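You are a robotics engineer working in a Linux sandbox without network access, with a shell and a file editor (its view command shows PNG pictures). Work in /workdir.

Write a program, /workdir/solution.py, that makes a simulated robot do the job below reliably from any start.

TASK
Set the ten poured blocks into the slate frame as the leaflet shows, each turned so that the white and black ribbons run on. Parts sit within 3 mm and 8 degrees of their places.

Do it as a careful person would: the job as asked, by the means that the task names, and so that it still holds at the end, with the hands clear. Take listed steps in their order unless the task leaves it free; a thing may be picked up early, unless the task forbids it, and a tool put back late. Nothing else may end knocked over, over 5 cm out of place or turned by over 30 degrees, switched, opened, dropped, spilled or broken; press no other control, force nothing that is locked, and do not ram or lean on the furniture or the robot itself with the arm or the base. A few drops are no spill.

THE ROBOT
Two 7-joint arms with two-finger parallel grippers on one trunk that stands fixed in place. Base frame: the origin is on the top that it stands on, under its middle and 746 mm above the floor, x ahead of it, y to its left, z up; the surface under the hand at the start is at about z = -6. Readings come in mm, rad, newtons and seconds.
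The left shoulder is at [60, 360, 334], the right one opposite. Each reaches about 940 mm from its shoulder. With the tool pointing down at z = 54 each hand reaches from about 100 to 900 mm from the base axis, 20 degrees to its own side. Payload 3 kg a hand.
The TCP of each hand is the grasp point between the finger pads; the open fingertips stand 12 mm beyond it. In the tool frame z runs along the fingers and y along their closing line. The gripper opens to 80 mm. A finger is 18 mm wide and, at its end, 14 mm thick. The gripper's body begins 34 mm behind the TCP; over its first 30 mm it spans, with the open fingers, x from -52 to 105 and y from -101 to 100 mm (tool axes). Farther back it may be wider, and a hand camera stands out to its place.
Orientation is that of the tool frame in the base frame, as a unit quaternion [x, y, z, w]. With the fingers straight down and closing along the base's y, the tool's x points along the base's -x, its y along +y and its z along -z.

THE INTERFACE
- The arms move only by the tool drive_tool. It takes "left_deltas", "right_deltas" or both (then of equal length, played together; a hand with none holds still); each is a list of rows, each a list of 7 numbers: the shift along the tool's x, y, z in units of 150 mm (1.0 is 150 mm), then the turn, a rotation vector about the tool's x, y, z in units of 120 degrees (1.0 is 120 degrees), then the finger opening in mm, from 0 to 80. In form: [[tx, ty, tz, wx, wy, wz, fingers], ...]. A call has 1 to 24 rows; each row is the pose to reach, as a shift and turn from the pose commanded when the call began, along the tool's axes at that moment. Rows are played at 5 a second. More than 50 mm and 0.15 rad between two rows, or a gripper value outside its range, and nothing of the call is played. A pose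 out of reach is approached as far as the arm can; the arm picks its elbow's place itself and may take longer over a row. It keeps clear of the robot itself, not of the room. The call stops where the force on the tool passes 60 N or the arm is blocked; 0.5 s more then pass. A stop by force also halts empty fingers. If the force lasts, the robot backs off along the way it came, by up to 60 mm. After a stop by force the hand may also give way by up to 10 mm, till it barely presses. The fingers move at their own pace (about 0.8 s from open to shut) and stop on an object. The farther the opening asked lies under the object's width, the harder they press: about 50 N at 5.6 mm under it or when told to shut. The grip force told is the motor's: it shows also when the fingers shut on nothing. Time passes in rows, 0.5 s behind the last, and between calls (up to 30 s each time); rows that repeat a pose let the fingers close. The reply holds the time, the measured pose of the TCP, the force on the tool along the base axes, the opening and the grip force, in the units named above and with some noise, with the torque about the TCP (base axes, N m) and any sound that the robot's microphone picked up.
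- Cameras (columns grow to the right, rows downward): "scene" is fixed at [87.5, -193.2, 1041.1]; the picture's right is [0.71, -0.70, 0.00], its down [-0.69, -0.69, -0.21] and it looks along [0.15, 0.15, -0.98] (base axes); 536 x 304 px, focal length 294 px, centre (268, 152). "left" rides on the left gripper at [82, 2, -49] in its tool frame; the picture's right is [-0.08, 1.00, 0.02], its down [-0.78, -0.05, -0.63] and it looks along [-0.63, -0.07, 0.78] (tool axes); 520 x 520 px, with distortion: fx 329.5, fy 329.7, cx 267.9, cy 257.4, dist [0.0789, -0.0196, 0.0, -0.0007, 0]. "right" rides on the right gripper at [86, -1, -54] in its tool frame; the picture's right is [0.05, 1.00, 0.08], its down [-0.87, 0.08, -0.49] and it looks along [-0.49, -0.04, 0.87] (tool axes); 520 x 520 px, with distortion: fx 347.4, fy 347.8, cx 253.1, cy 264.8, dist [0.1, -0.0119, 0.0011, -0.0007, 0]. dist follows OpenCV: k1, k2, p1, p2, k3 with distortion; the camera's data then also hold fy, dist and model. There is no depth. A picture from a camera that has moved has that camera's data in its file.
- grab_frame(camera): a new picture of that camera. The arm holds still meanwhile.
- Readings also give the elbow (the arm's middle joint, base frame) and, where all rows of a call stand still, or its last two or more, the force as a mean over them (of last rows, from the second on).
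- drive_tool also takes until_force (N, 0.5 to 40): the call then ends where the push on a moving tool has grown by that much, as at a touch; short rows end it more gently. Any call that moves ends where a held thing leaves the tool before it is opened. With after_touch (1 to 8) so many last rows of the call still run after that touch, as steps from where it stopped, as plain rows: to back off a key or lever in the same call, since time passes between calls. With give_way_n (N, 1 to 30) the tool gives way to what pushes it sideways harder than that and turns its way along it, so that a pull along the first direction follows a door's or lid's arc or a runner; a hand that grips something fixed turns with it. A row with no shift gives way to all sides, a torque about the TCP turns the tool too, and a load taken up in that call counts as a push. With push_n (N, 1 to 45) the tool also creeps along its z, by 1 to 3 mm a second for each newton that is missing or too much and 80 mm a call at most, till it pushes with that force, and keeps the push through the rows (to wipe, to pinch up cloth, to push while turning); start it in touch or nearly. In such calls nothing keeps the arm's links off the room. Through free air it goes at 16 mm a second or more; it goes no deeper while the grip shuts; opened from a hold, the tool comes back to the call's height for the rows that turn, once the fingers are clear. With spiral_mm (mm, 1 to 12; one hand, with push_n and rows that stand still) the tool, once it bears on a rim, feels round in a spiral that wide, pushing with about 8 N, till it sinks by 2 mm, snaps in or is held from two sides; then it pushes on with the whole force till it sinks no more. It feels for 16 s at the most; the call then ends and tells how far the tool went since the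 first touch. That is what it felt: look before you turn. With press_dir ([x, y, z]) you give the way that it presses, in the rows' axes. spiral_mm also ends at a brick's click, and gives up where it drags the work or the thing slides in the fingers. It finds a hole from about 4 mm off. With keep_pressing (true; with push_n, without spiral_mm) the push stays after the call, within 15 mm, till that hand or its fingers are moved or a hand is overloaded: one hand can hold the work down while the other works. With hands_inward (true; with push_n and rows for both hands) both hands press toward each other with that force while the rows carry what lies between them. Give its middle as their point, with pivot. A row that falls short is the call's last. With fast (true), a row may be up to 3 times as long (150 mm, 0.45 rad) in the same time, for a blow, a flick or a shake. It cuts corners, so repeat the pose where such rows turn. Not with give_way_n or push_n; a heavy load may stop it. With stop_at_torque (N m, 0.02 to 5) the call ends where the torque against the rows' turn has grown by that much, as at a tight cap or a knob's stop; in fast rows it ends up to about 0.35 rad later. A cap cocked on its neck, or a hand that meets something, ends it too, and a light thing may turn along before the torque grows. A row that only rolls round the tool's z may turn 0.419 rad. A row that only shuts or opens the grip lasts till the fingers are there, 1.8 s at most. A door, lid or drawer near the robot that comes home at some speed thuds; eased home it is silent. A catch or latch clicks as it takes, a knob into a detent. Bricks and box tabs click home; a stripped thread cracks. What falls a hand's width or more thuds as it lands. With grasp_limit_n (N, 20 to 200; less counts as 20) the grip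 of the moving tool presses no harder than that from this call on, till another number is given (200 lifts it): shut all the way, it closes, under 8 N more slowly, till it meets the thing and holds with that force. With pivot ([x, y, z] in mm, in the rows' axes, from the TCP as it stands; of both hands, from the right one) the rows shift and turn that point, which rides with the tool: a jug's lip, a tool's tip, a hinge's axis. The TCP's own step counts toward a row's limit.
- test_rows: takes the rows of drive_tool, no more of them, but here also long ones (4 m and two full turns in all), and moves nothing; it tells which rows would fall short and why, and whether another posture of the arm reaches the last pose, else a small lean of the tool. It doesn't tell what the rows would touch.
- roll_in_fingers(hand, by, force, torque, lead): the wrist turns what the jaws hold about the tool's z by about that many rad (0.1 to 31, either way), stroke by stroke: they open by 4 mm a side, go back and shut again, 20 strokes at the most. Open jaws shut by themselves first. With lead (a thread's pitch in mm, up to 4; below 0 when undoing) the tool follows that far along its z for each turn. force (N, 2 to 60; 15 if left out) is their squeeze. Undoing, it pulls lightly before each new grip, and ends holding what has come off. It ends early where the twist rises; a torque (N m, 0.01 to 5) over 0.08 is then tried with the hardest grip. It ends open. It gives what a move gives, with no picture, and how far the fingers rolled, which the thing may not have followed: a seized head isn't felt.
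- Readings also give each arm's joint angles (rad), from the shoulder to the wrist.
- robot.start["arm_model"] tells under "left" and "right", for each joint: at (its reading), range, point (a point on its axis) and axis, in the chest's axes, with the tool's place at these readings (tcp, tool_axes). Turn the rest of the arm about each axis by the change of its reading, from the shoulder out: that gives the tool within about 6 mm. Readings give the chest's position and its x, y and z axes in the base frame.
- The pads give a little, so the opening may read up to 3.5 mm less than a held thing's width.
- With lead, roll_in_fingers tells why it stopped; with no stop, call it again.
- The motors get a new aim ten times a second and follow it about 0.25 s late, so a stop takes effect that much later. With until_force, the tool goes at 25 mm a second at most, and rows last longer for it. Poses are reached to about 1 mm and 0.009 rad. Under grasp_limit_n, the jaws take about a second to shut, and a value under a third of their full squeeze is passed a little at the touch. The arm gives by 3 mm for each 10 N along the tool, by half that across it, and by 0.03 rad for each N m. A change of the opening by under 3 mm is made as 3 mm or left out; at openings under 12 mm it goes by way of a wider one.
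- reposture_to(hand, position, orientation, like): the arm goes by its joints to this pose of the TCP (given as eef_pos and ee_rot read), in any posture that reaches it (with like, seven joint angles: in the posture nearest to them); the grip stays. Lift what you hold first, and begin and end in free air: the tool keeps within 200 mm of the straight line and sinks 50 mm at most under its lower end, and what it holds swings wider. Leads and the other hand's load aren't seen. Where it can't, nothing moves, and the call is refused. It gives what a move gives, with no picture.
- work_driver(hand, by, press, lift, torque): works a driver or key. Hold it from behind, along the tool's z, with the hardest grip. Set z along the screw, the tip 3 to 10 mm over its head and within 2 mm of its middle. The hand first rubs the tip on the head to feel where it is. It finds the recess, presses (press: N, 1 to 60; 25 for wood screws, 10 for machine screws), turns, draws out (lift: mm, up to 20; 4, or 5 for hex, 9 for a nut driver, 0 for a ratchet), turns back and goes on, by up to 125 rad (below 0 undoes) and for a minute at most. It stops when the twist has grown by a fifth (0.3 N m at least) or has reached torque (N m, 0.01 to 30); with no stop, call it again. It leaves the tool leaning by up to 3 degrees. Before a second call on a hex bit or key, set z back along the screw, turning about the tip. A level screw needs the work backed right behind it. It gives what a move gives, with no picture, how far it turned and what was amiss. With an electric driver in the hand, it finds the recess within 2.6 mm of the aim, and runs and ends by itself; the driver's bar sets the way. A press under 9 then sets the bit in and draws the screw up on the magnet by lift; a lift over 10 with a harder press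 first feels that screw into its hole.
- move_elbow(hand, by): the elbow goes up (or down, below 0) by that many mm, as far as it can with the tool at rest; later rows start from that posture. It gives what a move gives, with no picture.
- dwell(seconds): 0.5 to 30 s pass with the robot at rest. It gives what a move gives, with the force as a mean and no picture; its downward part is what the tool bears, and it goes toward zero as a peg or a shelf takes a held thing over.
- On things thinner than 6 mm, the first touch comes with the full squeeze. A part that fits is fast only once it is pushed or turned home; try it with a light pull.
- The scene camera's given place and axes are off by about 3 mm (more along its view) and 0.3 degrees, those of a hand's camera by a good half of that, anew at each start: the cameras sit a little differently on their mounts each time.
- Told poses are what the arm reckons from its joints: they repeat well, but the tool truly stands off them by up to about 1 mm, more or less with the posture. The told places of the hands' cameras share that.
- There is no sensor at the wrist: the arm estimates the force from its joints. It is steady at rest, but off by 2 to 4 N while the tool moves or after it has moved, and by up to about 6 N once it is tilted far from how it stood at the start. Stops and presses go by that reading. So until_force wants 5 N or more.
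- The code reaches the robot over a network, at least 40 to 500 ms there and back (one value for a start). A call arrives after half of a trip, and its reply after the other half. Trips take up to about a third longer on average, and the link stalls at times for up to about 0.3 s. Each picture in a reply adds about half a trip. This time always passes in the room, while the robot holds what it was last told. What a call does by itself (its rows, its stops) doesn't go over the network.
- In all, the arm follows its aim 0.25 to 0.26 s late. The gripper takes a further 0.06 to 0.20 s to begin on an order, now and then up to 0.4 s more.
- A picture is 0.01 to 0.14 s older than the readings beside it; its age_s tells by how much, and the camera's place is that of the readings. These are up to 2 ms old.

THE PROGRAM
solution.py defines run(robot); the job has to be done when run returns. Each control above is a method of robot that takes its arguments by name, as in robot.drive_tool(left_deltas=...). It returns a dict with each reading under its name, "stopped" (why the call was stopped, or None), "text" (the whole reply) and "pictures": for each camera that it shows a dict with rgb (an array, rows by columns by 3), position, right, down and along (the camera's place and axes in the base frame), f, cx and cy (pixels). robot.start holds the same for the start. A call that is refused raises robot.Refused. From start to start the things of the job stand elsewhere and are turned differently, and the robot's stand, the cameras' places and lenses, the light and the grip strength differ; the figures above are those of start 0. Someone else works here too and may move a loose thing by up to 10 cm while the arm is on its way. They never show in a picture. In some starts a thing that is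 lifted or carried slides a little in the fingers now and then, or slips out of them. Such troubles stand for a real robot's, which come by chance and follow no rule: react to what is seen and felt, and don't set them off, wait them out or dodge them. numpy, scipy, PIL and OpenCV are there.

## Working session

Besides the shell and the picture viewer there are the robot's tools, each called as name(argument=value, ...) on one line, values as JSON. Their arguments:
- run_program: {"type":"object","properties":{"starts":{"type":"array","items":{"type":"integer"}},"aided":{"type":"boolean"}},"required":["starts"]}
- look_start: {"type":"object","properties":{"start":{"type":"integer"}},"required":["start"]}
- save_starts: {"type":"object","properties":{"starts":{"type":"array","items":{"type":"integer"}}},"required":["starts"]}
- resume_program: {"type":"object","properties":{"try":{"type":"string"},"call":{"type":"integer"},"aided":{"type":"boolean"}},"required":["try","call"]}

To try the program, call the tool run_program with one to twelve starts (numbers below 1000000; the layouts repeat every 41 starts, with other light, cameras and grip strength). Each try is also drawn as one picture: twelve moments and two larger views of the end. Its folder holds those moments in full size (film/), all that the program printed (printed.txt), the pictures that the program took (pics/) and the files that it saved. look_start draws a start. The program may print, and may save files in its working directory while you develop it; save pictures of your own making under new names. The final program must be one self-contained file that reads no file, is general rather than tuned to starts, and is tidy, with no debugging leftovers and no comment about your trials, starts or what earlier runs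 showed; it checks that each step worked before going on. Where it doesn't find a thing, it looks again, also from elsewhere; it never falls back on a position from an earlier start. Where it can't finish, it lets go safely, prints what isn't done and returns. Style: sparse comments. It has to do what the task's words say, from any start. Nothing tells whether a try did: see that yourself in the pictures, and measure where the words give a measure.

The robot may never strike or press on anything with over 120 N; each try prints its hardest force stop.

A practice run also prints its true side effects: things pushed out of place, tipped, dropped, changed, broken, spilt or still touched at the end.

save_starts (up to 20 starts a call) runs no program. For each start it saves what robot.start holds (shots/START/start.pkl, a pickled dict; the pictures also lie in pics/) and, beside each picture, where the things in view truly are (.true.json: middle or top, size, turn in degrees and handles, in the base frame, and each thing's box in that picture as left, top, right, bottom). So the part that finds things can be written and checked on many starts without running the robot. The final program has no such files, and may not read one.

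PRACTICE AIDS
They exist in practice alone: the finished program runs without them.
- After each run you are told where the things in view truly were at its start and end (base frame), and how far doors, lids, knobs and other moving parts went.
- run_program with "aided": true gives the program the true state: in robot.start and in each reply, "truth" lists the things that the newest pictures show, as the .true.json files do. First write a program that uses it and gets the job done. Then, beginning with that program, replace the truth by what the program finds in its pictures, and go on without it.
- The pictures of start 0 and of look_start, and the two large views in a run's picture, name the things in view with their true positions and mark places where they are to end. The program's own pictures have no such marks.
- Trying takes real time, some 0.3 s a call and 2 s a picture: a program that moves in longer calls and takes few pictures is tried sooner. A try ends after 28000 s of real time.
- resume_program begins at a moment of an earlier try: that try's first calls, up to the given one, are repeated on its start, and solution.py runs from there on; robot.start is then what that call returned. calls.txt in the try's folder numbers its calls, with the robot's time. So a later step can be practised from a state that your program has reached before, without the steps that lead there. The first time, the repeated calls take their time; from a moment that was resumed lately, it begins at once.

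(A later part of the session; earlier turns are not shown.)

```bash
cd /workdir && sed -n 520,1000p solution.py
```

```text
        self.tcp = np.array(state[hand + "_eef_pos"])
        self.tool = Rotation.from_quat(state[hand + "_ee_rot"]).as_matrix()
        self.free = np.ones(self.rgb.shape[:2], np.uint8)
        for side, part in product((-1, 1), FINGER_PARTS):
            outline = (part + [0, state[hand + "_opening"] / 2, 0]) * [1, side, 1]
            self.mask(outline @ self.tool.T + self.tcp)

    def mask(self, solid):
        cv2.fillConvexPoly(self.free, cv2.convexHull(np.int32(self.project(solid))), 0)

    def unmasked(self):
        view = copy(self)
        view.free = np.ones_like(self.free)
        return view

    def project(self, points, mount=None):
        mount = self.mount if mount is None else mount
        local = (points - self.eye) @ self.axes.T
        local = local + np.cross(mount[3:], local) + mount[:3]
        x, y = np.moveaxis(np.clip(local[..., :2] / np.maximum(local[..., 2:], 1e-3), -1.6, 1.6), -1, 0)
        k1, k2, p1, p2, k3 = self.distortion
        square = np.minimum(x * x + y * y, 2)
        radial = 1 + square * (k1 + square * (k2 + square * k3))
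        bent = [x * radial + 2 * p1 * x * y + p2 * (square + 2 * x * x),
                y * radial + 2 * p2 * x * y + p1 * (square + 2 * y * y)]
        return np.stack(bent, -1) * self.focal + self.middle

    def shows(self, pixels):
        return remap(self.free, pixels, cv2.BORDER_CONSTANT) > 0

    def steepness(self, points):
        sight = self.eye - points
        return sight[..., 2] / np.linalg.norm(sight, axis=-1)

    def flatten(self, origin, across, down, columns, rows):
        """The picture on a grid in a plane, and where it is valid."""
        grid = origin + np.arange(columns)[:, None] * across + np.arange(rows)[:, None, None] * down
        pixels = self.project(grid)
        valid = self.shows(pixels)
        steps = np.linalg.norm(np.diff(pixels, axis=1), axis=-1)[valid[:, 1:]]
        blur = 0.4 * np.median(steps) if steps.size else 0
        return remap(cv2.GaussianBlur(self.rgb, None, blur) if blur > 0.5 else self.rgb, pixels), valid

    def edge_peaks(self, ends, reach):
        """Offsets and weights of the straight colour steps that run alongside each piece."""
        along = ends[:, 1] - ends[:, 0]
        normals = along[:, ::-1] * [1, -1] / np.linalg.norm(along, axis=1)[:, None]
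        offsets = np.arange(-reach - 2, reach + 3)
        points = ends[:, :1] + np.linspace(0, 1, 9)[:, None] * along[:, None]
        pixels = points[:, :, None] + offsets[:, None] * normals[:, None, None]
        colours = remap(self.log, pixels)
        slopes = (colours[:, :, 2:] - colours[:, :, :-2]) / 2
        strength = np.linalg.norm(slopes.mean(1), axis=-1)
        scatter = np.linalg.norm(slopes.std(1), axis=-1)
        before, here, after = strength[:, :-2], strength[:, 1:-1], strength[:, 2:]
        peak = (here > before) & (here >= after) & self.shows(pixels).all(1)[:, 2:-2]
        shift = np.clip((after - before) / (2 * (2 * here - before - after) + 1e-9), -0.5, 0.5)
        weights = peak * here ** 2 / (here ** 2 + 2 * scatter[:, 1:-1] ** 2 + 0.015 ** 2)
        return normals, offsets[2:-2] + shift, weights


def fit_edges(views, outline, guess, spread, tries=0, reach=5):
    """Fits a model to the edges in the views.

    outline(parameters) gives the ends of the model's visible pieces in each view. With tries, so many
    parameter sets within the spread round the guess are rated first. Returns the parameters and the
    share of the pieces that lie on an edge.
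    """
    best = np.zeros(len(guess))
    for reach, tries, widths in ((reach, tries, (2.5, 1.8, 1.2, 1.0)), (4, 0, (1.2, 1.0, 0.8, 0.8))):
        ends = outline(guess + best * spread)
        found = [view.edge_peaks(part, reach) for view, part in zip(views, ends) if len(part)]
        if not found:
            return guess, 0.0
        normals, offsets, weights = (np.concatenate(part) for part in zip(*found))
        strongest = np.argsort(-weights, 1)[:, :max(3, reach // 2)]
        offsets, weights = np.take_along_axis(offsets, strongest, 1), np.take_along_axis(weights, strongest, 1)
        middles = np.concatenate(ends).mean(1)
        moved = [np.concatenate(outline(guess + (best + step) * spread)).mean(1) for step in 0.01 * np.eye(len(guess))]
        slopes = ((np.array(moved) - middles) * normals).sum(-1) / 0.01
        offsets = offsets + (best @ slopes)[:, None]

        def votes(trials, width):
            misses = offsets - (trials @ slopes)[..., None]
            return misses, weights * np.exp(-0.5 * (misses / width) ** 2)

        trials = best[None]
        if tries:
            trials = np.random.default_rng(0).normal(0, np.linspace(0, 1.2, tries)[:, None] ** 0.5, (tries, len(guess)))
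            batches = np.array_split(trials, tries // 200 + 1)
            scores = np.concatenate([votes(batch, 2.5)[1].max(-1).sum(-1) for batch in batches])
            trials = trials[np.argsort(0.2 * (trials ** 2).sum(1) - scores)[:40]]
        for width in widths:
            misses, vote = votes(trials, width)
            chosen = vote.argmax(-1)[..., None]
            miss, vote = np.take_along_axis(misses, chosen, -1)[..., 0], np.take_along_axis(vote, chosen, -1)[..., 0]
            weighted = slopes * vote[:, None] / 0.7 ** 2
            pull = weighted @ miss[..., None] - trials[..., None]
            trials = trials + np.linalg.solve(weighted @ slopes.T + np.eye(len(guess)), pull)[..., 0]
        support = votes(trials, 1.0)[1].max(-1)
        winner = np.argmax(support.sum(1) - 0.2 * (trials ** 2).sum(1))
        best = trials[winner]
    return guess + best * spread, support[winner].mean()


# ---------------------------------------------------------------- finding things

SLAB_INSIDE = np.array(list(product(np.linspace(-2.95, 2.95, 7), (-1.36, -0.6, 0.4, 1.36))))
SLAB_AROUND = pieces(ring(0, SLAB + 0.2, 0), 0.8).mean(1)[:, :2]
PANEL_EDGES = pieces(np.concatenate([ring(0, SLAB, 0), ring(BRASS_AT, BRASS, 0)]
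                                    + [ring(pocket, 0.495, 0) for pocket in POCKETS]), 0.8)[..., :2]
TOP_EDGES = pieces(np.concatenate([ring(0, SLAB, RIM), ring(BRASS_AT, BRASS, BRASS_TOP)]
                                  + [ring(pocket, POCKET, RIM) for pocket in POCKETS]), 0.35)
FOOT_EDGES = pieces(ring(0, SLAB, 0), 0.35)
FLOOR_EDGES = pieces(ring(0, POCKET, FLOOR), 0.35)
ROUNDING = 0.024  # of a block's edges
MOUNT_SPREAD, POSE_SPREAD = np.repeat([1.1, 0.002], 3), np.repeat([0.4, 0.0007], 3)

# A block's face is compared on a disc of points, which fits on it at any turn.
FACE_STEPS, FACE_YAWS = 15, np.arange(36) * np.pi / 18
DISC = np.array([(x, y) for y in range(-7, 8) for x in range(-7, 8) if x * x + y * y <= 50]) / FACE_STEPS
SHADING = np.float32(np.linalg.qr(np.hstack([np.tile(np.eye(3), (len(DISC), 1)), np.repeat(DISC, 3, 0)]))[0])
LEVELS = (FLOOR, RIM, FLOOR + LOW, FLOOR + TALL)  # where a block's underside can rest on the frame
SURE, LIKELY, DOUBTFUL, POSSIBLE = 0.85, 0.77, 0.68, 0.57  # likenesses of a face
TABLE_CORNERS = np.array([[-100, -600], [920, 740]])
TABLE_GRID = np.array(list(product(range(100, 600, 15), range(-400, 560, 15), [0])), float)

# A cube's corners, its sides' normals with the face first, and points on these sides.
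CUBE = np.array(list(product((-1, 1), repeat=3)))
SIDES = np.array([np.roll([0, 0, sign], axis) for axis in range(3) for sign in (1, -1)])
SKIN = np.array([[np.roll([u, v, sign], axis) for u, v in product((-0.85, -0.3, 0.3, 0.85), repeat=2)]
                 for axis in range(3) for sign in (1, -1)])
ON_A_LEVEL, ANY_WAY = np.array([1, 1, 0, 0, 0, 1]), np.ones(6)  # the shifts and turns that are free


def describe(faces):
    """Each face's pattern, as a unit vector free of shading in which colour counts most, and its tint."""
    faces = np.sqrt(faces + 5)
    mean = faces.mean(1)
    patterns = (faces - 0.55 * faces.mean(2, keepdims=True)).reshape(len(faces), -1)
    patterns -= patterns @ SHADING @ SHADING.T
    return patterns / (np.linalg.norm(patterns, axis=1, keepdims=True) + 1e-3), mean / mean.mean(1, keepdims=True) - 1


def block_edges(height, eye):
    """The pieces of a rounded block's outline and creases that show from the eye, in its own axes."""
    inner = np.array([0.5, 0.5, height / 2]) - ROUNDING
    top, bottom = ring(0, inner[:2], inner[2]), ring(0, inner[:2], -inner[2])
    edges = pieces(np.concatenate([top, bottom, np.stack([bottom[:, 0], top[:, 0]], 1)]), 0.2)
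    middles = edges.mean(1)
    normals = np.sign(middles) * np.isclose(np.abs(middles), inner)
    facing = normals * (eye - middles)
    sides = (facing > 0).sum(1, keepdims=True)
    outward = normals * np.where(sides == 2, 1, np.abs(facing).sum(1, keepdims=True) - np.abs(facing))
    return (edges + ROUNDING * (outward / np.linalg.norm(outward, axis=1, keepdims=True))[:, None])[sides[:, 0] > 0]


def stood_at(x, y, yaw, side, back, z):
    return np.stack([x + side * np.cos(yaw) - back * np.sin(yaw), y + side * np.sin(yaw) + back * np.cos(yaw), z], -1)


def on_leaflet(points, leaflets, table):
    """Where points of the view from above lie, for one leaflet (x, y, yaw, width) or an array of them."""
    x, y, yaw, width = np.moveaxis(leaflets, -1, 0)[..., None]
    side, up = (PANEL_AT + PANEL_UNIT * points).T
    side, up = side * width, up * width
    return stood_at(x, y, yaw, side, up * np.cos(LEAFLET_SLOPE), table + up * np.sin(LEAFLET_SLOPE))


def on_frame(points, frames, table):
    """Where points of the frame's top lie, for an array of frames (x, y, yaw, block width)."""
    x, y, yaw, unit = np.moveaxis(frames, -1, 0)[..., None]
    side, back = points[:, 0] * unit, points[:, 1] * unit
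    return stood_at(x, y, yaw, side, back, table + RIM * unit + np.zeros_like(side))


def find_slabs(views, cues, place, size, yaws, hidden):
    """Likely places (x, y, yaw, size) of a dark slab on light ground. place(points, places) lays its points out."""
    points = np.vstack([SLAB_INSIDE, SLAB_AROUND])
    pattern = np.r_[-np.ones(len(SLAB_INSIDE)), np.ones(len(SLAB_AROUND))].astype(np.float32)
    images = [[cv2.GaussianBlur(cue, None, 1.5) for cue in cues(*cv2.split(view.log))] for view in views]

    def rate(middles):
        places = middles.copy()
        places[:, :2] = 2 * middles[:, :2] - place(np.zeros((1, 2)), middles)[:, 0, :2]
        laid, total = place(points, places), 0
        for view, layers in zip(views, images):
            pixels = view.project(laid)
            seen = view.shows(pixels)
            count = seen.sum(1, keepdims=True) + 1e-3
            wanted, *shown = (seen * (values - (seen * values).sum(1, keepdims=True) / count)
                              for values in [pattern] + [remap(layer, pixels) for layer in layers])
            for values in shown:
                likeness = (values * wanted).sum(1) / np.sqrt(((values ** 2).sum(1) + 0.1) * ((wanted ** 2).sum(1) + 1))
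                total = total + np.maximum(likeness - 0.2, 0) ** 2 * seen.mean(1) ** 2
        return total, places

    grid = np.array(list(product(np.arange(100, 900, 15.0), np.arange(-600, 700, 15.0), [0], [size])))
    spots = np.column_stack([grid[:, :2], np.full(len(grid), place(np.zeros((1, 2)), grid[:1])[0, 0, 2])])
    darker = np.zeros(len(grid), bool)
    for view, layers in zip(views, images):
        contrast = cv2.blur(sum(layers), (151, 151)) - cv2.blur(sum(layers), (31, 31))
        darker |= (remap(contrast, view.project(spots)) > 0.06) & ~hidden(view, spots)
    if not darker.any():
        return []
    middles = np.concatenate([grid[darker] + [0, 0, yaw, 0] for yaw in yaws])
    scores = np.concatenate([rate(part)[0] for part in np.array_split(middles, len(middles) // 2000 + 1)])
    random, found = np.random.default_rng(0), []
    for _ in range(6):
        best = middles[scores.argmax()]
        scores[np.linalg.norm(middles[:, :2] - best[:2], axis=1) < 45] = 0
        for share in (1, 0.6, 0.3, 0.15):
            trials = np.vstack([best, best + random.normal(0, share, (250, 4)) * [8, 8, 0.1, 0.05 * size]])
            trials[:, 3] = np.clip(trials[:, 3], 0.85 * size, 1.15 * size)
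            rated, places = rate(trials)
            best = trials[rated.argmax()]
        found.append(places[rated.argmax()])
    return found


def facing(view, centres, axes):
    """How squarely each side of each block faces the camera."""
    sight = view.eye - centres
    return np.maximum(np.einsum("ni,nij->nj", sight / np.linalg.norm(sight, axis=1)[:, None], axes) @ SIDES.T, 0)


def evolve(rate, centres, turns, free, random):
    """The best middle and axes after ever finer random changes to the best ones."""
    for keep, share in ((30, 1), (30, 0.8), (20, 0.6), (10, 0.4), (6, 0.25), (2, 0.15), (1, 0)):
        parents = np.resize(np.argsort(-rate(centres, turns.as_matrix()))[:keep], 600)
        change = random.normal(0, share, (600, 6)) * np.repeat([6, 0.25], 3) * free * (np.arange(600) >= keep)[:, None]
        centres, turns = centres[parents] + change[:, :3], Rotation.from_rotvec(change[:, 3:]) * turns[parents]
    return centres[0], turns[0].as_matrix()


class Load:
    """A block in a hand, with its middle and axes in the tool's axes."""

    def __init__(self, scene, hand, k, grip, pose):
        self.hand, self.k, self.grip, self.source = hand, k, grip, scene.blocks[k]
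        tool = tool_axes(pose)
        self.centre = (scene.block_box(k)[0] - pose[:3]) @ tool * [1, 0, 1]
        self.axes = tool.T @ block_axes(np.r_[pose[:3], pose[3] - grip.side * np.pi / 2, 0, self.source[5]])

    def pose(self, scene, place):
        """The tool's pose that puts the block at that place, leaning little more or less than planned."""
        pose = pose_of(scene.block_box(self.k, place)[0], block_axes(place) @ self.axes.T)
        planned = self.grip.pose(scene, self.k, place)[4]
        pose[4] = np.clip(pose[4], planned - 0.15, planned + 0.15)
        pose[:3] -= tool_axes(pose) @ self.centre
        return pose


class Eyes:
    """Measures the scene in the pictures of the hands' cameras."""

    def __init__(self, robot, scene):
        self.robot, self.scene = robot, scene
        self.mounts = {hand: np.zeros(6) for hand in HANDS}
        self.patterns = self.tints = None
        self.certainty = np.zeros(10)

    def take(self, hand, state):
        return View(self.robot.grab_frame(camera=hand)["pictures"][hand], hand, state, self.mounts[hand])

    def focus(self, hand, distance):
        """A point in the tool's axes that shows near the picture's middle, on the side away from the fingers."""
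        start = self.robot.start
        camera = start["pictures"][hand]
        aim = np.array(camera["along"]) - 0.12 * np.array(camera["down"])
        point = camera["position"] + distance * aim / np.linalg.norm(aim)
        return Rotation.from_quat(start[hand + "_ee_rot"]).inv().apply(point - start[hand + "_eef_pos"])

    def behind_leaflet(self, view, points):
        if self.scene.leaflet is None:
            return np.zeros(points.shape[:-1], bool)
        x, y, yaw, width = self.scene.leaflet
        axes = Rotation.from_euler("xz", [LEAFLET_SLOPE, yaw]).as_matrix()
        half = np.array([0.5, 0.37, 0.005]) * width
        return behind_box(points, view.eye, [x, y, self.scene.table] + axes[:, 1] * half[1], half, axes)

    def hidden(self, view, points, without=()):
        covered = ~view.shows(view.project(points)) | self.behind_leaflet(view, points)
        for k in self.scene.blocks.keys() - set(without):
            centre, half, yaw = self.scene.block_box(k)
            covered |= behind_box(points, view.eye, centre, half + 2, turn(yaw))
        return covered

    # ---- the leaflet

    def fit_leaflet(self, views, guess, spread):
        def lay(leaflet):
            return on_leaflet(PANEL_EDGES.reshape(-1, 2), leaflet[:4], self.scene.table + leaflet[4]).reshape(-1, 2, 3)

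        guess = np.append(guess, 0)
        front = turn(guess[2]) @ [0, -np.sin(LEAFLET_SLOPE), np.cos(LEAFLET_SLOPE)]
        sight = [view.eye - lay(guess)[0, 0] for view in views]
        views = [view for view, way in zip(views, sight) if way @ front > 0.3 * np.linalg.norm(way)]
        seen = [view.shows(view.project(lay(guess))).all(1) for view in views]
        if sum(part.mean() for part in seen) < 0.6:
            return guess, 0.0
        return fit_edges(views, lambda leaflet: [view.project(lay(leaflet)[part]) for view, part in zip(views, seen)],
                         guess, spread, 3000, 10)

    def find_leaflet(self, views):
        guesses = find_slabs(views, lambda *rgb: [np.min(rgb, 0)], partial(on_leaflet, table=self.scene.table),
                             420, np.arange(-3.4, 0.3, 0.2), self.hidden)
        fits = [self.fit_leaflet(views, guess, np.array([3, 3, 0.04, 8, 3])) for guess in guesses]
        leaflet, support = max(fits, key=lambda fit: fit[1], default=(None, 0))
        if support > 0.45:
            self.scene.leaflet = leaflet[:4]
        return support > 0.45

    def read_leaflet(self, view):
        """Cuts each block's face out of the leaflet's view from above, and turns it all ways round."""
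        spread = np.array([4, 4, 0.03, 8, 0.7])
        leaflet, _ = self.fit_leaflet([view], self.scene.leaflet, 1.5 * spread)
        leaflet, support = self.fit_leaflet([view], leaflet[:4], spread)
        disc = np.concatenate([DISC @ turn(yaw)[:2, :2] for yaw in FACE_YAWS])
        foot = self.scene.table + leaflet[4]
        pixels = view.project(np.array([on_leaflet(pocket + disc, leaflet[:4], foot) for pocket in POCKETS]))
        if support < 0.5 or not view.shows(pixels).all():
            return False
        step = np.median(np.linalg.norm(np.diff(pixels[0], axis=0), axis=1))
        faces = remap(cv2.GaussianBlur(view.rgb, None, 0.4 * step), pixels).reshape(-1, len(DISC), 3)
        self.patterns, self.tints = (part.reshape(10, len(FACE_YAWS), -1) for part in describe(faces))
        self.scene.leaflet = leaflet[:4]
        return True

    # ---- the frame, as x, y, z, yaw and a block's width

    def known_frame(self):
        x, y, yaw = self.scene.frame
        return np.array([x, y, self.scene.table, yaw, self.scene.unit])

    def adopt_frame(self, frame):
        self.scene.table, self.scene.unit = frame[2], frame[4]
        self.scene.move_frame(frame[[0, 1, 3]])

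    @staticmethod
    def lay(edges, frame):
        return edges @ turn(frame[3]).T * frame[4] + frame[:3]

    def frame_edges(self, view, frame):
        """The visible pieces of the frame's edges, in its own axes."""
        eye = (view.eye - frame[:3]) @ turn(frame[3]) / frame[4]
        foot = ~behind_box(FOOT_EDGES, eye, [0, 0, RIM / 2], np.append(SLAB - 0.005, RIM / 2), np.eye(3)).any(1)
        edges = [TOP_EDGES, FOOT_EDGES[foot]]
        for pocket in np.column_stack([POCKETS, np.zeros(10)]):
            at_rim = FLOOR_EDGES + (eye - pocket - FLOOR_EDGES) * (RIM - FLOOR) / (eye[2] - FLOOR)
            edges.append(pocket + FLOOR_EDGES[np.abs(at_rim[..., :2]).max((1, 2)) < POCKET - 0.03])
        edges = halves(np.concatenate(edges)) if eye[2] < 4.5 else np.concatenate(edges)
        covered = self.hidden(view, self.lay(edges, frame), self.scene.seated)
        for k in self.scene.seated:
            half = np.array([1, 1, HEIGHTS[k]]) / 2
            covered |= behind_box(edges, eye, np.append(POCKETS[k], FLOOR + half[2]), half + 0.035, np.eye(3))
        return edges[~covered.any(1)]

    def shows_frame_well(self, view):
        edges = self.frame_edges(view, self.known_frame())
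        lengthwise = np.abs(edges[:, 1, 0] - edges[:, 0, 0]) > 0.01
        return min(lengthwise.sum(), (~lengthwise).sum()) >= 14

    def fit_frame(self, views, guess, spread, tries, reach):
        edges = [self.frame_edges(view, guess) for view in views]
        if sum(map(len, edges)) < 25:
            return guess, 0.0
        return fit_edges(views, lambda frame: [view.project(self.lay(part, frame)) for view, part in zip(views, edges)],
                         guess, spread, tries, reach)

    def track_frame(self, views):
        """Measures the frame anew near its known place, making sure that it isn't a whole pocket off."""
        known, spread = self.known_frame(), np.array([1.2, 1.2, 0.7, 0.008, 0])
        frame, support = self.fit_frame(views, known, spread, 800, 8)
        far, far_support = self.fit_frame(views, known, np.array([3.5, 3.5, 0.7, 0.025, 0]), 5000, 26)
        if far_support > support + 0.08:
            frame, support = self.fit_frame(views, far, spread, 0, 4)
        slips = [np.r_[turn(frame[3] + side * np.pi / 2)[:, 0] * PITCH * frame[4], 0, 0] for side in range(4)]
        rival = max(self.fit_frame(views, frame + slip, spread, 0, 4)[1] for slip in slips)
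        found = support > max(0.55, rival - 0.07)
        if found:
            self.adopt_frame(frame)
        return found

    def find_frame(self, views):
        scene = self.scene
        guesses = find_slabs(views, lambda r, g, b: [r, r - b], partial(on_frame, table=scene.table),
                             scene.unit, np.arange(0, np.pi, 0.2), self.hidden)
        guesses = [np.array([x, y, scene.table, yaw + way_round, unit if scene.frame is None else scene.unit])
                   for x, y, yaw, unit in guesses[:4] for way_round in (0, np.pi)]
        spread = np.array([3, 3, 3, 0.03, 1] if scene.frame is None else [4, 4, 0.7, 0.04, 0])
        if scene.frame is not None:
            guesses.append(self.known_frame())
        for view in views if scene.seated else []:
            for _, k, place in self.sightings(view, scene.seated, TABLE_CORNERS, FLOOR)[:3]:
                origin = place[:3] - turn(place[3]) @ [*POCKETS[k], FLOOR] * scene.unit
                guesses.append(np.r_[origin, place[3], scene.unit])
        fits = [self.fit_frame(views, guess, spread, 1500, 8) for guess in guesses]
        if not fits:
            return False
        frame, support = self.unslipped(views, *max(fits, key=lambda fit: fit[1]), spread)
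        if support > 0.6:
            self.adopt_frame(frame)
        return support > 0.6

    def unslipped(self, views, frame, support, spread):
        """The pockets also fit a column or a row off, or turned end for end: picks the best of these."""
        fits = [(frame, support)]
        for column, row, flipped in product(range(-2, 3), (-1, 0, 1), (0, 1)):
            shift = turn(frame[3]) @ [column * PITCH, row * PITCH + flipped * POCKETS[:2, 1].sum(), 0] * frame[4]
            fits.append(self.fit_frame(views, frame + np.r_[shift, flipped * np.pi, 0], spread, 0, 4))
        return self.fit_frame(views, max(fits, key=lambda fit: fit[1])[0], spread, 500, 6)

    def calibrate(self, views):
        """Fits the frame's place and size together with both cameras' mounts."""
        frame, sights = self.known_frame(), []
        for view in views:
            edges = self.frame_edges(view, frame)
            if len(edges) < 70:
                continue
            near, _ = self.fit_frame([view], frame, np.array([3, 3, 4, 0.015, 0]), 3000, 14)
            laid = self.lay(edges, near)
            mount, support = fit_edges([view], lambda mount: [view.project(laid, mount)], view.mount, 2 * MOUNT_SPREAD)
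            if support > 0.7:
                points = edges[::len(edges) // 20, 0]
                sights.append((view, points, view.project(self.lay(points, near), mount)))
        if len(sights) < 5:
            return False
        guess = np.r_[frame, np.zeros(12 + 6 * len(sights))]
        spread = np.r_[10, 10, 10, 0.1, 3, MOUNT_SPREAD, MOUNT_SPREAD, np.tile(POSE_SPREAD, len(sights))]

        def misses(change):
            values = guess + change * spread
            mounts = dict(zip(HANDS, values[5:17].reshape(2, 6)))
            errors = [view.project(self.lay(points, values), mounts[view.hand] + slack) - pixels
                      for (view, points, pixels), slack in zip(sights, values[17:].reshape(-1, 6))]
            return np.append(change, np.vstack(errors) / 0.15)

        values = guess + least_squares(misses, np.zeros(len(guess)), loss="soft_l1", f_scale=2).x * spread
        self.adopt_frame(values[:5])
        for mount, value in zip(self.mounts.values(), values[5:17].reshape(2, 6)):
            mount[:] = value
        return True

    # ---- the blocks

    def sightings(self, view, ks, region, level):
        """(likeness, number, place) wherever the faces of these blocks may show in a region; best first."""
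        scene, found = self.scene, []
        step, underside = scene.unit / FACE_STEPS, scene.table + level * scene.unit
        columns, rows = np.int32((region[1] - region[0]) / step)
        offsets = np.int32(np.round(DISC * FACE_STEPS))
        disc = np.zeros((FACE_STEPS, FACE_STEPS), np.uint8)
        disc[tuple((offsets + FACE_STEPS // 2).T)] = 1
        for height in {HEIGHTS[k] for k in ks}:
            origin = np.append(region[0], underside + height * scene.unit)
            image, valid = view.flatten(origin, np.array([step, 0, 0]), np.array([0, step, 0]), columns, rows)
            detail = cv2.blur(np.abs(image - cv2.blur(image, (7, 7))).mean(-1), (9, 9))
            detail /= cv2.blur(image.mean(-1) + 10, (9, 9))
            y, x = np.nonzero(cv2.erode(np.uint8(valid), disc, borderValue=0) & (detail > 0.03))
            spots = origin + np.column_stack([x, y, 0 * x]) * step
            usable = (view.steepness(spots) > 0.35) & ~self.behind_leaflet(view, spots)
            x, y, spots = x[usable], y[usable], spots[usable]
            if not len(x):
                continue
            patterns, tints = describe(image[y[:, None] + offsets[:, 1], x[:, None] + offsets[:, 0]])
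            for k in (k for k in ks if HEIGHTS[k] == height):
                likeness, tint = patterns @ self.patterns[k].T, self.tints[k, 0]
                best = likeness.max(1) * np.clip(0.7 + tints @ tint / (tint @ tint), 0, 1)
                yaws = FACE_YAWS[likeness.argmax(1)]
                for _ in range(2):
                    i = best.argmax()
                    found.append((best[i], k, np.r_[spots[i, :2], underside, yaws[i], 0, 0]))
                    best[np.linalg.norm(spots - spots[i], axis=1) < scene.unit] = -1
        return sorted((sighting for sighting in found if sighting[0] > POSSIBLE), key=lambda sighting: -sighting[0])

    def shown_edges(self, view, k, centre, axes, without):
        """The visible pieces of a block's edges, in its own axes."""
        slab, slab_half, slab_yaw = self.scene.frame_box()
        edges = block_edges(HEIGHTS[k], (view.eye - centre) @ axes / self.scene.unit) * self.scene.unit
        laid = edges @ axes.T + centre
```

```bash
cd /workdir && sed -n 1000,1460p solution.py
```

```text
        laid = edges @ axes.T + centre
        covered = self.hidden(view, laid, [k, *without])
        covered |= behind_box(laid, view.eye, slab, slab_half + [0, 0, 0.5], turn(slab_yaw))
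        return edges[~covered.any(1)]

    def fit_block(self, views, k, centre, axes, ways, spread, tries, reach, without=()):
        """Fits block k, shifting it along and turning it about the ways. Returns its middle, axes and support."""
        for tries, reach in ((tries, reach), (0, 4)):
            shown = [self.shown_edges(view, k, centre, axes, without) for view in views]
            if sum(map(len, shown)) < 10:
                return centre, axes, 0.0

            def moved(change):
                return centre + ways @ change[:3], Rotation.from_rotvec(ways @ change[3:]).as_matrix() @ axes

            def outline(change):
                middle, turned = moved(change)
                return [view.project(edges @ turned.T + middle) for view, edges in zip(views, shown)]

            change, support = fit_edges(views, outline, np.zeros(6), np.array(spread), tries, reach)
            centre, axes = moved(change)
        return centre, axes, support

    def settle(self, view, k, place, slack=2.0):
        """A resting block's place by its edges, and their support."""
        scene = self.scene
        centre = scene.block_box(k, place)[0]
        rivals = [j for j, held in scene.blocks.items() if is_near(place, held, 0.8 * scene.unit)]
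        reach = int(np.clip(2200 / np.linalg.norm(view.eye - centre), 5, 18))
        centre, axes, support = self.fit_block([view], k, centre, block_axes(place), np.eye(3),
                                               (slack, slack, 0.8, 0.003, 0.003, 0.035 * slack), 1500, reach, rivals)
        return scene.place_of(k, centre, axes), support

    def all_sightings(self, views, ks, levels):
        round_frame = self.scene.frame[:2] + np.array([[-4.2], [4.2]]) * self.scene.unit
        sightings = [(*sighting, view) for view, level in product(views, levels)
                     for sighting in self.sightings(view, ks, round_frame if level else TABLE_CORNERS, level)]
        return sorted(sightings, key=lambda sighting: -sighting[0])

    def can_rest(self, place):
        centre, half, yaw = self.scene.frame_box()
        off_frame = box_distance(np.append(place[:2], centre[2]), centre, half + [0, 0, 1e3], yaw) / self.scene.unit
        return off_frame < 0.45 if place[2] > self.scene.table else off_frame > 0.3

    def best_level(self, view, k, spots, expected):
        """The best place, and its support, near the spots that one face gave at different levels."""
        scene = self.scene
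        fits = [self.settle(view, k, spot) for spot in spots if self.can_rest(spot)]
        if any(spot[2] > scene.table and is_near(spot, scene.seat(k), 6, 0.2) for spot in spots):
            fits.append(self.settle(view, k, scene.seat(k), 0.7))  # a wider fit may take the slate's edge for its own

        def rating(fit):
            place, support = fit
            match = self.face_match([view], k, scene.block_box(k, place)[0][None], block_axes(place)[None])[0, 0]
            return support + 2 * match + 0.1 * (abs(place[2] - expected) < 3)

        return max(fits, key=rating, default=(None, 0.0))

    def find_blocks(self, views, on_frame_too=False):
        """Notes where loose blocks lie. Returns the places of all that show, and where missing ones may be."""
        scene, sightings = self.scene, self.all_sightings(views, range(10), (0, *LEVELS) if on_frame_too else (0,))
        seen, doubtful, close = {}, [], 0.8 * scene.unit
        fallen = {k for k, place in scene.blocks.items() if not (scene.lies_plainly(k) or scene.is_in_seat(k, place))}
        claimed = []
        for likeness, k, place, view in sightings:
            if k in seen or k in fallen or any(is_near(place, taken, close) for taken in claimed):
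                continue
            holders = [j for j, held in scene.blocks.items() if is_near(place, held, close)]
            expected = k in holders and is_near(place, scene.blocks[k], close, 0.3)
            to_beat = max([LIKELY] + [self.certainty[j] for j in [k, *holders] if j in scene.blocks])
            if expected or likeness > min(SURE, to_beat) and k not in scene.lost:
                alike = [spot for rating, j, spot, source in sightings if j == k and source is view
                         and rating > likeness - 0.1 and is_near(place, spot, 1.2 * scene.unit, 0.3)]
                fitted, support = self.best_level(view, k, alike, scene.blocks[k][2] if expected else np.inf)
                if support > 0.4:
                    seen[k] = fitted
                    self.certainty[k] = max(likeness, expected * self.certainty[k])
                    claimed += alike
                    continue
            if k not in scene.blocks and likeness > (SURE if holders else DOUBTFUL):
                doubtful.append(place)
        for j in scene.blocks.keys() - seen.keys() - scene.seated:
            if scene.lies_plainly(j) and any(is_near(place, scene.blocks[j], close) for place in seen.values()):
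                scene.forget(j)
        scene.blocks.update({k: seen[k] for k in seen.keys() - scene.seated})
        return seen, [place for place in doubtful if not any(is_near(place, taken, close) for taken in claimed)]

    def locate_block(self, view, k):
        """Measures a block from close by, by its edges alone where its face is turned away or under a glare."""
        scene = self.scene
        in_seat = scene.is_in_seat(k, scene.blocks[k])
        if in_seat or scene.lies_plainly(k):
            seen, _ = self.find_blocks([view], in_seat)
            if k in seen or k not in scene.blocks:
                return k in seen
        place, support = self.settle(view, k, scene.blocks[k])
        if support > 0.45:
            scene.blocks[k] = place
        return support > 0.45

    def locate_load(self, view, load):
        """Measures how the block sits in the fingers, where it may have slid."""
        guess = [view.unmasked()], load.k, view.tcp + view.tool @ load.centre, view.tool @ load.axes, view.tool
        best = self.fit_block(*guess, (0.8, 0.8, 0.8, 0.008, 0.012, 0.01), 1500, 10)
        slid = self.fit_block(*guess, (3.5, 0.8, 3.5, 0.008, 0.09, 0.01), 12000, 40)
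        centre, axes, support = slid if slid[2] > best[2] + 0.08 else best
        if support > 0.38:
            load.centre, load.axes = (centre - view.tcp) @ view.tool, view.tool.T @ axes
            self.scene.blocks[load.k] = self.scene.place_of(load.k, centre, axes)
            view.mask(centre + (CUBE * (self.scene.half_size(load.k) + 1)) @ axes.T)
        return support > 0.38

    def clings(self, view, load):
        """Whether a block that was let go seems to hang on one of the open fingers."""
        guess = [view.unmasked()], load.k, view.tcp + view.tool @ load.centre, view.tool @ load.axes, view.tool
        centre, axes, support = self.fit_block(*guess, (0.8, 3, 0.8, 0.02, 0.012, 0.02), 5000, 25)
        return support + 0.3 * self.face_match(guess[0], load.k, centre[None], axes[None])[0, 0] > 0.35

    # ---- blocks that have fallen

    def face_match(self, views, k, centres, axes):
        """How much the views speak for block k's face on blocks with these middles and axes, at each quarter turn."""
        disc = np.column_stack([DISC, np.full(len(DISC), HEIGHTS[k] / 2)]) * self.scene.unit
        points = centres[:, None] + disc @ np.swapaxes(axes, 1, 2)
        total, weights = 0, 0
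        for view in views:
            pixels = view.project(points)
            weight = np.clip(4 * facing(view, centres, axes)[:, :1] - 0.6, 0, 1) * view.shows(pixels).all(1)[:, None]
            likeness = describe(remap(view.soft, pixels))[0] @ self.patterns[k, ::len(FACE_YAWS) // 4].T
            total, weights = total + weight * (likeness - 0.4), weights + weight
        return total / np.maximum(weights, 1) ** 0.5

    def colour_cues(self, view):
        """How much each pixel speaks for bare wood, and for a face's colours, beyond what is known to be there."""
        scene = self.scene
        red, green, blue = cv2.split(np.log(view.soft + 4))
        chroma = np.dstack([red - blue, green - (red + blue) / 2])
        slab, slab_half, slab_yaw = scene.frame_box()
        ground = TABLE_GRID + [0, 0, scene.table]
        ground = ground[~self.hidden(view, ground) & ~behind_box(ground, view.eye, slab, slab_half + 2, turn(slab_yaw))]
        chroma -= np.median(remap(chroma, view.project(ground)) if len(ground) > 9 else chroma.reshape(-1, 2), 0)
        plain = np.float32((np.abs(chroma) < [0.13, 0.06]).all(-1))[..., None]
        chroma -= cv2.blur(chroma * plain, (121, 121)) / (cv2.blur(plain, (121, 121))[..., None] + 0.05)
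        warmth, hue = chroma[..., 0], chroma[..., 1] - 0.12 * chroma[..., 0]
        vivid = (np.abs(hue) > 0.16) | (np.abs(warmth - 0.2) > 0.72)
        wood = np.where(vivid, -0.5, np.clip((warmth - 0.12) / 0.07, -0.5, 1))
        colours = np.clip(3 * cv2.blur(np.float32(vivid), (7, 7)) - 0.5, -0.5, 1)
        known = np.zeros_like(view.free)
        solids = [(self.lay(ring(BRASS_AT, BRASS + 0.05, RIM)[:, 0], self.known_frame()), 1)]
        for k in sorted(scene.blocks, key=lambda k: -np.linalg.norm(scene.block_box(k)[0] - view.eye)):
            centre, half, yaw = scene.block_box(k)
            solids.append((centre + (CUBE * (half + 2)) @ turn(yaw).T, 1))
            if self.face_match([view], k, centre[None], turn(yaw)[None]).max() < 0.3:  # something may lie on it
                solids.append((centre + (CUBE[1::2] * half) @ turn(yaw).T, 2))
        for points, kind in solids:
            cv2.fillConvexPoly(known, cv2.convexHull(np.int32(view.project(points))), kind)
        return np.float32(wood * (known != 1) * view.free), np.float32(colours * (known == 0) * view.free)

    def faces_on_frame(self, views):
        """Places on the frame or on its blocks where the faces of missing blocks may show."""
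        sightings = self.all_sightings(views, self.scene.missing(), LEVELS)
        return [place for likeness, _, place, _ in sightings if likeness > DOUBTFUL and self.can_rest(place)][:3]

    def lumps(self, views):
        """Spots where as much wood shows as a block has and none is known, nearest to the frame first."""
        step, low = 4.0, np.append(TABLE_CORNERS[0], self.scene.table + 25)
        columns, rows = np.int32((TABLE_CORNERS[1] - TABLE_CORNERS[0]) / step)
        spots = low + np.dstack([*np.meshgrid(np.arange(columns), np.arange(rows)), np.zeros((rows, columns))]) * step
        total, count = np.zeros((2, rows, columns), np.float32)
        for view in views:
            pixels = view.project(spots)
            usable = view.shows(pixels) & (view.steepness(spots) > 0.45) & ~self.behind_leaflet(view, spots)
            total += usable * np.maximum(remap(self.colour_cues(view)[0], pixels), 0)
            count += usable
        wood = total / np.maximum(count, 1)
        rating, found = cv2.blur(wood, (9, 9)) - 2 * cv2.blur(wood, (41, 41)), []
        rating[self.scene.leaflet_distance(spots) < 0] = 0
        while rating.max() > 0.2 and len(found) < 3:
            found.append(spots.reshape(-1, 3)[rating.argmax()])
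            rating[np.linalg.norm(spots - found[-1], axis=-1) < 60] = 0
        return sorted(found, key=lambda spot: apart(spot, self.scene.frame))

    def cover(self, views, cues, k, centres, axes):
        """How well blocks at these middles and with these axes account for the cues, as a share of a face."""
        half, total = self.scene.half_size(k), 0
        points = centres[:, None, None] + (SKIN * half) @ np.swapaxes(axes, 1, 2)[:, None]
        for view, (wood, colours) in zip(views, cues):
            pixels = view.project(points)
            shown = np.column_stack([remap(colours, pixels[:, 0]).mean(-1), remap(wood, pixels[:, 1:]).mean(-1)])
            total += (facing(view, centres, axes) * shown) @ (half[2] / (np.abs(SIDES) @ half))
        return total / len(views)

    def guesses_by_face(self, views, k, spot, random):
        """Middles, axes and free ways of block k where its face shows near a spot: at each level, and aslant."""
        scene, region, guesses = self.scene, spot[:2] + [[-90], [90]], []
        for level in (0, *LEVELS):
            found = [sighting for view in views for sighting in self.sightings(view, [k], region, level)]
            if found:
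                place = max(found, key=lambda sighting: sighting[0])[2]
                guesses.append((scene.block_box(k, place)[0], block_axes(place), ON_A_LEVEL))
        if guesses:
            centres, axes, _ = map(np.array, zip(*guesses))
            turns = Rotation.from_matrix(axes)
            aslant = evolve(lambda *poses: self.face_match(views, k, *poses)[:, 0], centres, turns, ANY_WAY, random)
            guesses.append((*aslant, ANY_WAY))
        return guesses

    def guesses_by_wood(self, views, cues, k, spot, random):
        """Middles, axes and free ways of block k that suit the wood near a spot: on a side, face down and aslant."""
        scene, count = self.scene, 3000
        for roll in (np.pi / 2, np.pi, None, None, None):
            if roll:
                turns = Rotation.from_euler("yz", [(roll, yaw) for yaw in random.uniform(0, 2 * np.pi, count)])
                heights, free = np.full(count, scene.block_box(k, np.append(np.zeros(5), roll))[1][2]), ON_A_LEVEL
            else:
                turns = Rotation.from_quat(random.normal(size=(count, 4)))
                heights, free = random.uniform(15, 70, count), ANY_WAY
            centres = np.column_stack([spot[:2] + random.normal(0, 18, (count, 2)), scene.table + heights])
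            yield *evolve(partial(self.cover, views, cues, k), centres, turns, free, random), free

    def find_stray(self, views, spot):
        """Looks for a missing block near a spot, lying any way up, and notes it if it is found."""
        scene, random, fits = self.scene, np.random.default_rng(0), []
        cues = [self.colour_cues(view) for view in views]
        for k in scene.missing():
            face = block_axes(scene.lost.get(k, np.zeros(6)))[:, 2]
            by_face = self.guesses_by_face(views, k, spot, random)
            for *guess, free in chain(by_face, self.guesses_by_wood(views, cues, k, spot, random)):
                spread = np.repeat([2, 0.07], 3) * np.maximum(free, 0.1)
                centre, axes, support = self.fit_block(views, k, *guess, np.eye(3), spread, 5000, 12)
                for way_up in (axes, axes * [1, -1, -1]):
                    cover = self.cover(views, cues, k, centre[None], way_up[None])[0]
                    match = self.face_match(views, k, centre[None], way_up[None])[0]
                    place = scene.place_of(k, centre, way_up @ turn(match.argmax() * np.pi / 2))
                    if support > 0.42 and cover + match.max() > 0.15 and place[2] > scene.table - 5:
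                        plausible = (free is ON_A_LEVEL) + face @ way_up[:, 2]
                        fits.append((support + 0.5 * (cover + match.max()) + 0.04 * plausible, k, place))
        if fits:
            _, k, scene.blocks[k] = max(fits, key=lambda fit: fit[0])
            scene.lost.pop(k, None)
            self.certainty[k] = 0
        return bool(fits)


# ---------------------------------------------------------------- the job

PARKED = [-0.48, 0, 2.02, 0, 2.04, 0.07]  # all joints but the first
FIRST_LOOKS = (((330, 260, 500, -0.25, 0.3), (300, -110, 500, 0.25, 0.3)),
               ((330, 360, 500, 0.45, 0.3), (330, -200, 500, -0.3, 0.3)),
               ((400, 260, 480, -0.8, 0.1), (400, -150, 480, 0.7, 0.1)))
SEATING_LEANS = (0, 0.15, -0.15, 0.3, -0.3)
LEANS = np.linspace(-0.45, 0.95, 8)
STEEP_LEANS = (0.3, 0.55)  # with these a camera looks about straight down
THREE_SIDES = ((0, STEEP_LEANS), (1.4, (0, 0.2)), (-1.4, (0, 0.2)))
NUDGES = 0.8 * np.array([[0, 0], [1, 1], [-1, -1], [1, -1], [-1, 1]])  # for a block that meets the rim
LONGEST_SLIDE = 42.0
MOST_SETBACKS, MOST_SWEEPS = 20, 4
SEARCH_TARGETS = ((150, -170), (150, 170), (300, 0), (600, 400), (400, -300), (300, 520), (550, 0), (220, -480))


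class Setback(Exception):
    """A step did not work out; the scene has to be looked at again."""


class Transfer:
    """A plan to fetch a block and carry it to a place."""

    def __init__(self, cost, hand, grip, opening, slanted, fetch, carry, source, place):
        self.cost, self.hand, self.grip, self.opening, self.slanted = cost, hand, grip, opening, slanted
        self.fetch, self.carry, self.source, self.place = fetch, carry, source, place


class Mover:
    """Drives the arms. One arm works at a time while the other is parked."""

    def __init__(self, robot, scene):
        self.robot, self.state, self.scene = robot, robot.start, scene
        self.arms = {hand: Arm(hand, robot.start) for hand in HANDS}
        self.planner = Planner(scene, self.arms)
        self.opening = dict.fromkeys(HANDS, 80.0)

    def joints(self, hand):
        return np.array(self.state[hand + "_joint angles"])

    def rotation(self, hand):
        return Rotation.from_quat(self.state[hand + "_ee_rot"])

    def pose(self, hand):
        return pose_of(self.state[hand + "_eef_pos"], self.rotation(hand).as_matrix())

    def grips_block(self, hand):
        return abs(self.state[hand + "_opening"] + 1 - self.scene.unit) < 3.5 and self.state[hand + "_finger_force"] > 5

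    def rows(self, hand, poses):
        back = self.rotation(hand).inv()
        shifts = back.apply(poses[:, :3] - self.pose(hand)[:3]) / 150
        turns = (back * Rotation.from_matrix(tool_axes(poses))).as_rotvec()
        for i in range(1, len(turns)):
            if np.linalg.norm(turns[i] - turns[i - 1]) > np.pi:  # past a half turn, go on the same way round
                turns[i] *= 1 - 2 * np.pi / np.linalg.norm(turns[i])
        turns /= np.radians(120)
        return {hand + "_deltas": np.column_stack([shifts, turns, np.full(len(poses), self.opening[hand])]).tolist()}

    def between(self, hand, waypoints, pace):
        """Poses from here through the waypoints, pace times a full row apart."""
        last, poses = self.pose(hand), []
        last[3] = waypoints[0][3] - wrap(waypoints[0][3] - last[3])
        for pose in waypoints:
            count = max(1, int(np.ceil(row_count(last, pose) / pace)))
            poses.extend(np.linspace(last, pose, count + 1)[1:])
            last = pose
        return np.array(poses)

    def is_at(self, hand, pose, tolerance=4):
        miss = self.pose(hand) - pose
        return np.linalg.norm(miss[:3]) < tolerance and abs(wrap(miss[3:])).max() < tolerance / 160

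    def drive(self, hand, waypoints, pace=1.0, **options):
        """Returns whether the last waypoint was reached without a stop."""
        poses = self.between(hand, waypoints, pace)
        for chunk in np.array_split(poses, np.ceil(len(poses) / 22)):
            self.state = self.robot.drive_tool(**self.rows(hand, chunk), **options)
            if not self.state["stopped"] and not self.is_at(hand, chunk[-1]):
                self.state = self.robot.dwell(seconds=0.5)
                if not self.is_at(hand, chunk[-1]) and self.is_at(hand, chunk[-1], 20):
                    rest = self.between(hand, chunk[-1:], 0.1)
                    self.state = self.robot.drive_tool(**self.rows(hand, rest), **options)
            if self.state["stopped"] or not self.is_at(hand, chunk[-1]):
                return False
        return True

    def move(self, hand, waypoints, pace=1.0):
        if not self.drive(hand, waypoints, pace):
            raise Setback(f"the {hand} hand fell short: {self.state['stopped'] or 'out of reach'}")

    def set_fingers(self, hand, opening):
        self.opening[hand] = float(opening)
        self.state = self.robot.drive_tool(**{hand + "_deltas": [[0.0] * 6 + [self.opening[hand]]] * 2})

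    def allowed(self, hand, waypoints):
        poses = self.between(hand, waypoints, 8)
        return len(poses) <= 24 and "short" not in self.robot.test_rows(**self.rows(hand, poses))["text"]

    def find_route(self, hand, goals, loaded=False):
        """The best route to any of the goals (hover, last) that the robot agrees to."""
        trips = [(self.joints(hand), self.pose(hand), *goal) for goal in goals]
        for detours in (3, 40 // len(goals) + 8):
            found = self.planner.routes(hand, trips, self.joints(other(hand)), loaded, detours)
            for route in cheapest(route for routes in found for route in routes[:6])[:10]:
                if self.allowed(hand, route.waypoints):
                    return route
        return None

    def go(self, hand, goals):
        """Goes to the handiest of the poses; returns whether any could be reached."""
        route = self.find_route(hand, [(goal, goal) for goal in goals])
        if route:
            self.move(hand, route.waypoints[:-1])
        return route is not None

    def swing(self, hand, goal):
        """Goes to a posture by the joints, if that way is clear; returns whether it got there."""
        start = self.joints(hand)
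        if not self.planner.swing_is_clear(hand, start, goal, self.joints(other(hand))):
            return False
        steps = np.linspace(start, goal, int(np.abs(goal - start).max() / 1.6) + 2)[1:]
        for joints, position, axes in zip(steps, *self.arms[hand].forward(steps)[:2]):
            try:
                self.state = self.robot.reposture_to(hand=hand, position=position.tolist(), like=joints.tolist(),
                                                     orientation=Rotation.from_matrix(axes).as_quat().tolist())
            except self.robot.Refused:
                return False
            if self.state["stopped"]:
                raise Setback(f"the {hand} arm was stopped: {self.state['stopped']}")
        return True

    def park(self, hand):
        arm = self.arms[hand]
        postures = [np.r_[outward * np.sign(arm.base[1]), PARKED] for outward in (0.35, 0, -0.4, -0.8, -1.1)]
        postures = [joints for joints in postures if self.planner.is_roomy(hand, joints)]
        if any(np.abs(self.joints(hand) - joints).max() < 0.25 for joints in postures[:1]):
            return
        for _ in range(3):
            for joints in postures:
                if self.swing(hand, joints):
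                    return
                position = arm.forward(joints[None])[0][0]
                if self.go(hand, [np.r_[position, joints[0], 0.45]]):
                    self.swing(hand, joints)
                    return
            here = self.pose(hand)
            self.go(hand, [np.r_[arm.base + 450 * turn(bearing)[:2, 0], here[2] + 50, yaw, 0.2]
                           for bearing in arm.bearing(here) + np.array([-0.5, 0, 0.5]) for yaw in (here[3], bearing)])
        raise Setback(f"the {hand} arm finds no way to park")

    def park_both(self):
        for hand in HANDS:
            self.park(hand)


class Job:
    def __init__(self, robot):
        self.scene = Scene()
        self.mover = Mover(robot, self.scene)
        self.planner = self.mover.planner
        self.eyes = Eyes(robot, self.scene)
        self.load = None
        self.vain_sweeps = 0
        self.slid = 0.0            # how far the frame has been drawn
        self.on_table = []         # points known to lie on the table's top
        self.attempt = None        # block, hand and side of the grip in work
        self.failures = Counter()  # by attempt

    # ---- looking

    def look(self, hand):
        return self.eyes.take(hand, self.mover.state)

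    def look_at(self, hand, target, distance, yaws, leans):
        """A list with one picture of the target, or with none if the hand can't get there."""
        poses = np.array([[0, 0, 0, yaw, lean] for yaw in yaws for lean in leans], float)
        poses[:, :3] = target - tool_axes(poses) @ self.eyes.focus(hand, distance)
        self.mover.park(other(hand))
        self.mover.opening[hand] = 80.0
        return [self.look(hand)] if self.mover.go(hand, poses) else []

    def hands_by_reach(self, point):
        return sorted(HANDS, key=lambda hand: abs(np.linalg.norm(point[:2] - self.mover.arms[hand].base) - 480))

    def look_down(self, point, distance, side=0.0, leans=STEEP_LEANS):
        target = np.append(point[:2], self.scene.table + 20)
        for spins, hand in product(((0, -0.4, 0.4), (-1.2, 1.2, -2.2, 2.2)), self.hands_by_reach(target)):
            yaws = self.mover.arms[hand].bearing(target) + side + np.array(spins)
            if views := self.look_at(hand, target, distance, yaws, leans):
                return views
        return []

    def overview(self):
        self.mover.park_both()
        return [self.look(hand) for hand in HANDS]

    def find_leaflet(self):
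        mover, views = self.mover, []
        for hand in HANDS:
            mover.move(hand, [raised(mover.pose(hand), max(0, 430 - mover.pose(hand)[2]))])
        for left, right in FIRST_LOOKS:
            stations = {"left": np.array(left), "right": np.array(right)}
            for hand in sorted(HANDS, key=lambda hand: abs(mover.pose(hand)[1] - stations[hand][1])):
                mover.go(hand, [stations[hand]])
            views += [self.look(hand) for hand in HANDS]
            if self.eyes.find_leaflet(views):
                return views
        raise Setback("the leaflet was not found")

    def read_leaflet(self):
        scene = self.scene
        panel, yaw = on_leaflet(np.zeros((1, 2)), scene.leaflet, scene.table)[0], scene.leaflet[2] + np.pi / 2
        for (distance, side), hand in product(((230, 0), (280, 0.3), (280, -0.3)), self.hands_by_reach(panel)):
            for view in self.look_at(hand, panel, distance, yaw + side + np.array([0, -0.15, 0.15]), (-0.3, -0.1)):
                if self.eyes.read_leaflet(view):
                    return
```

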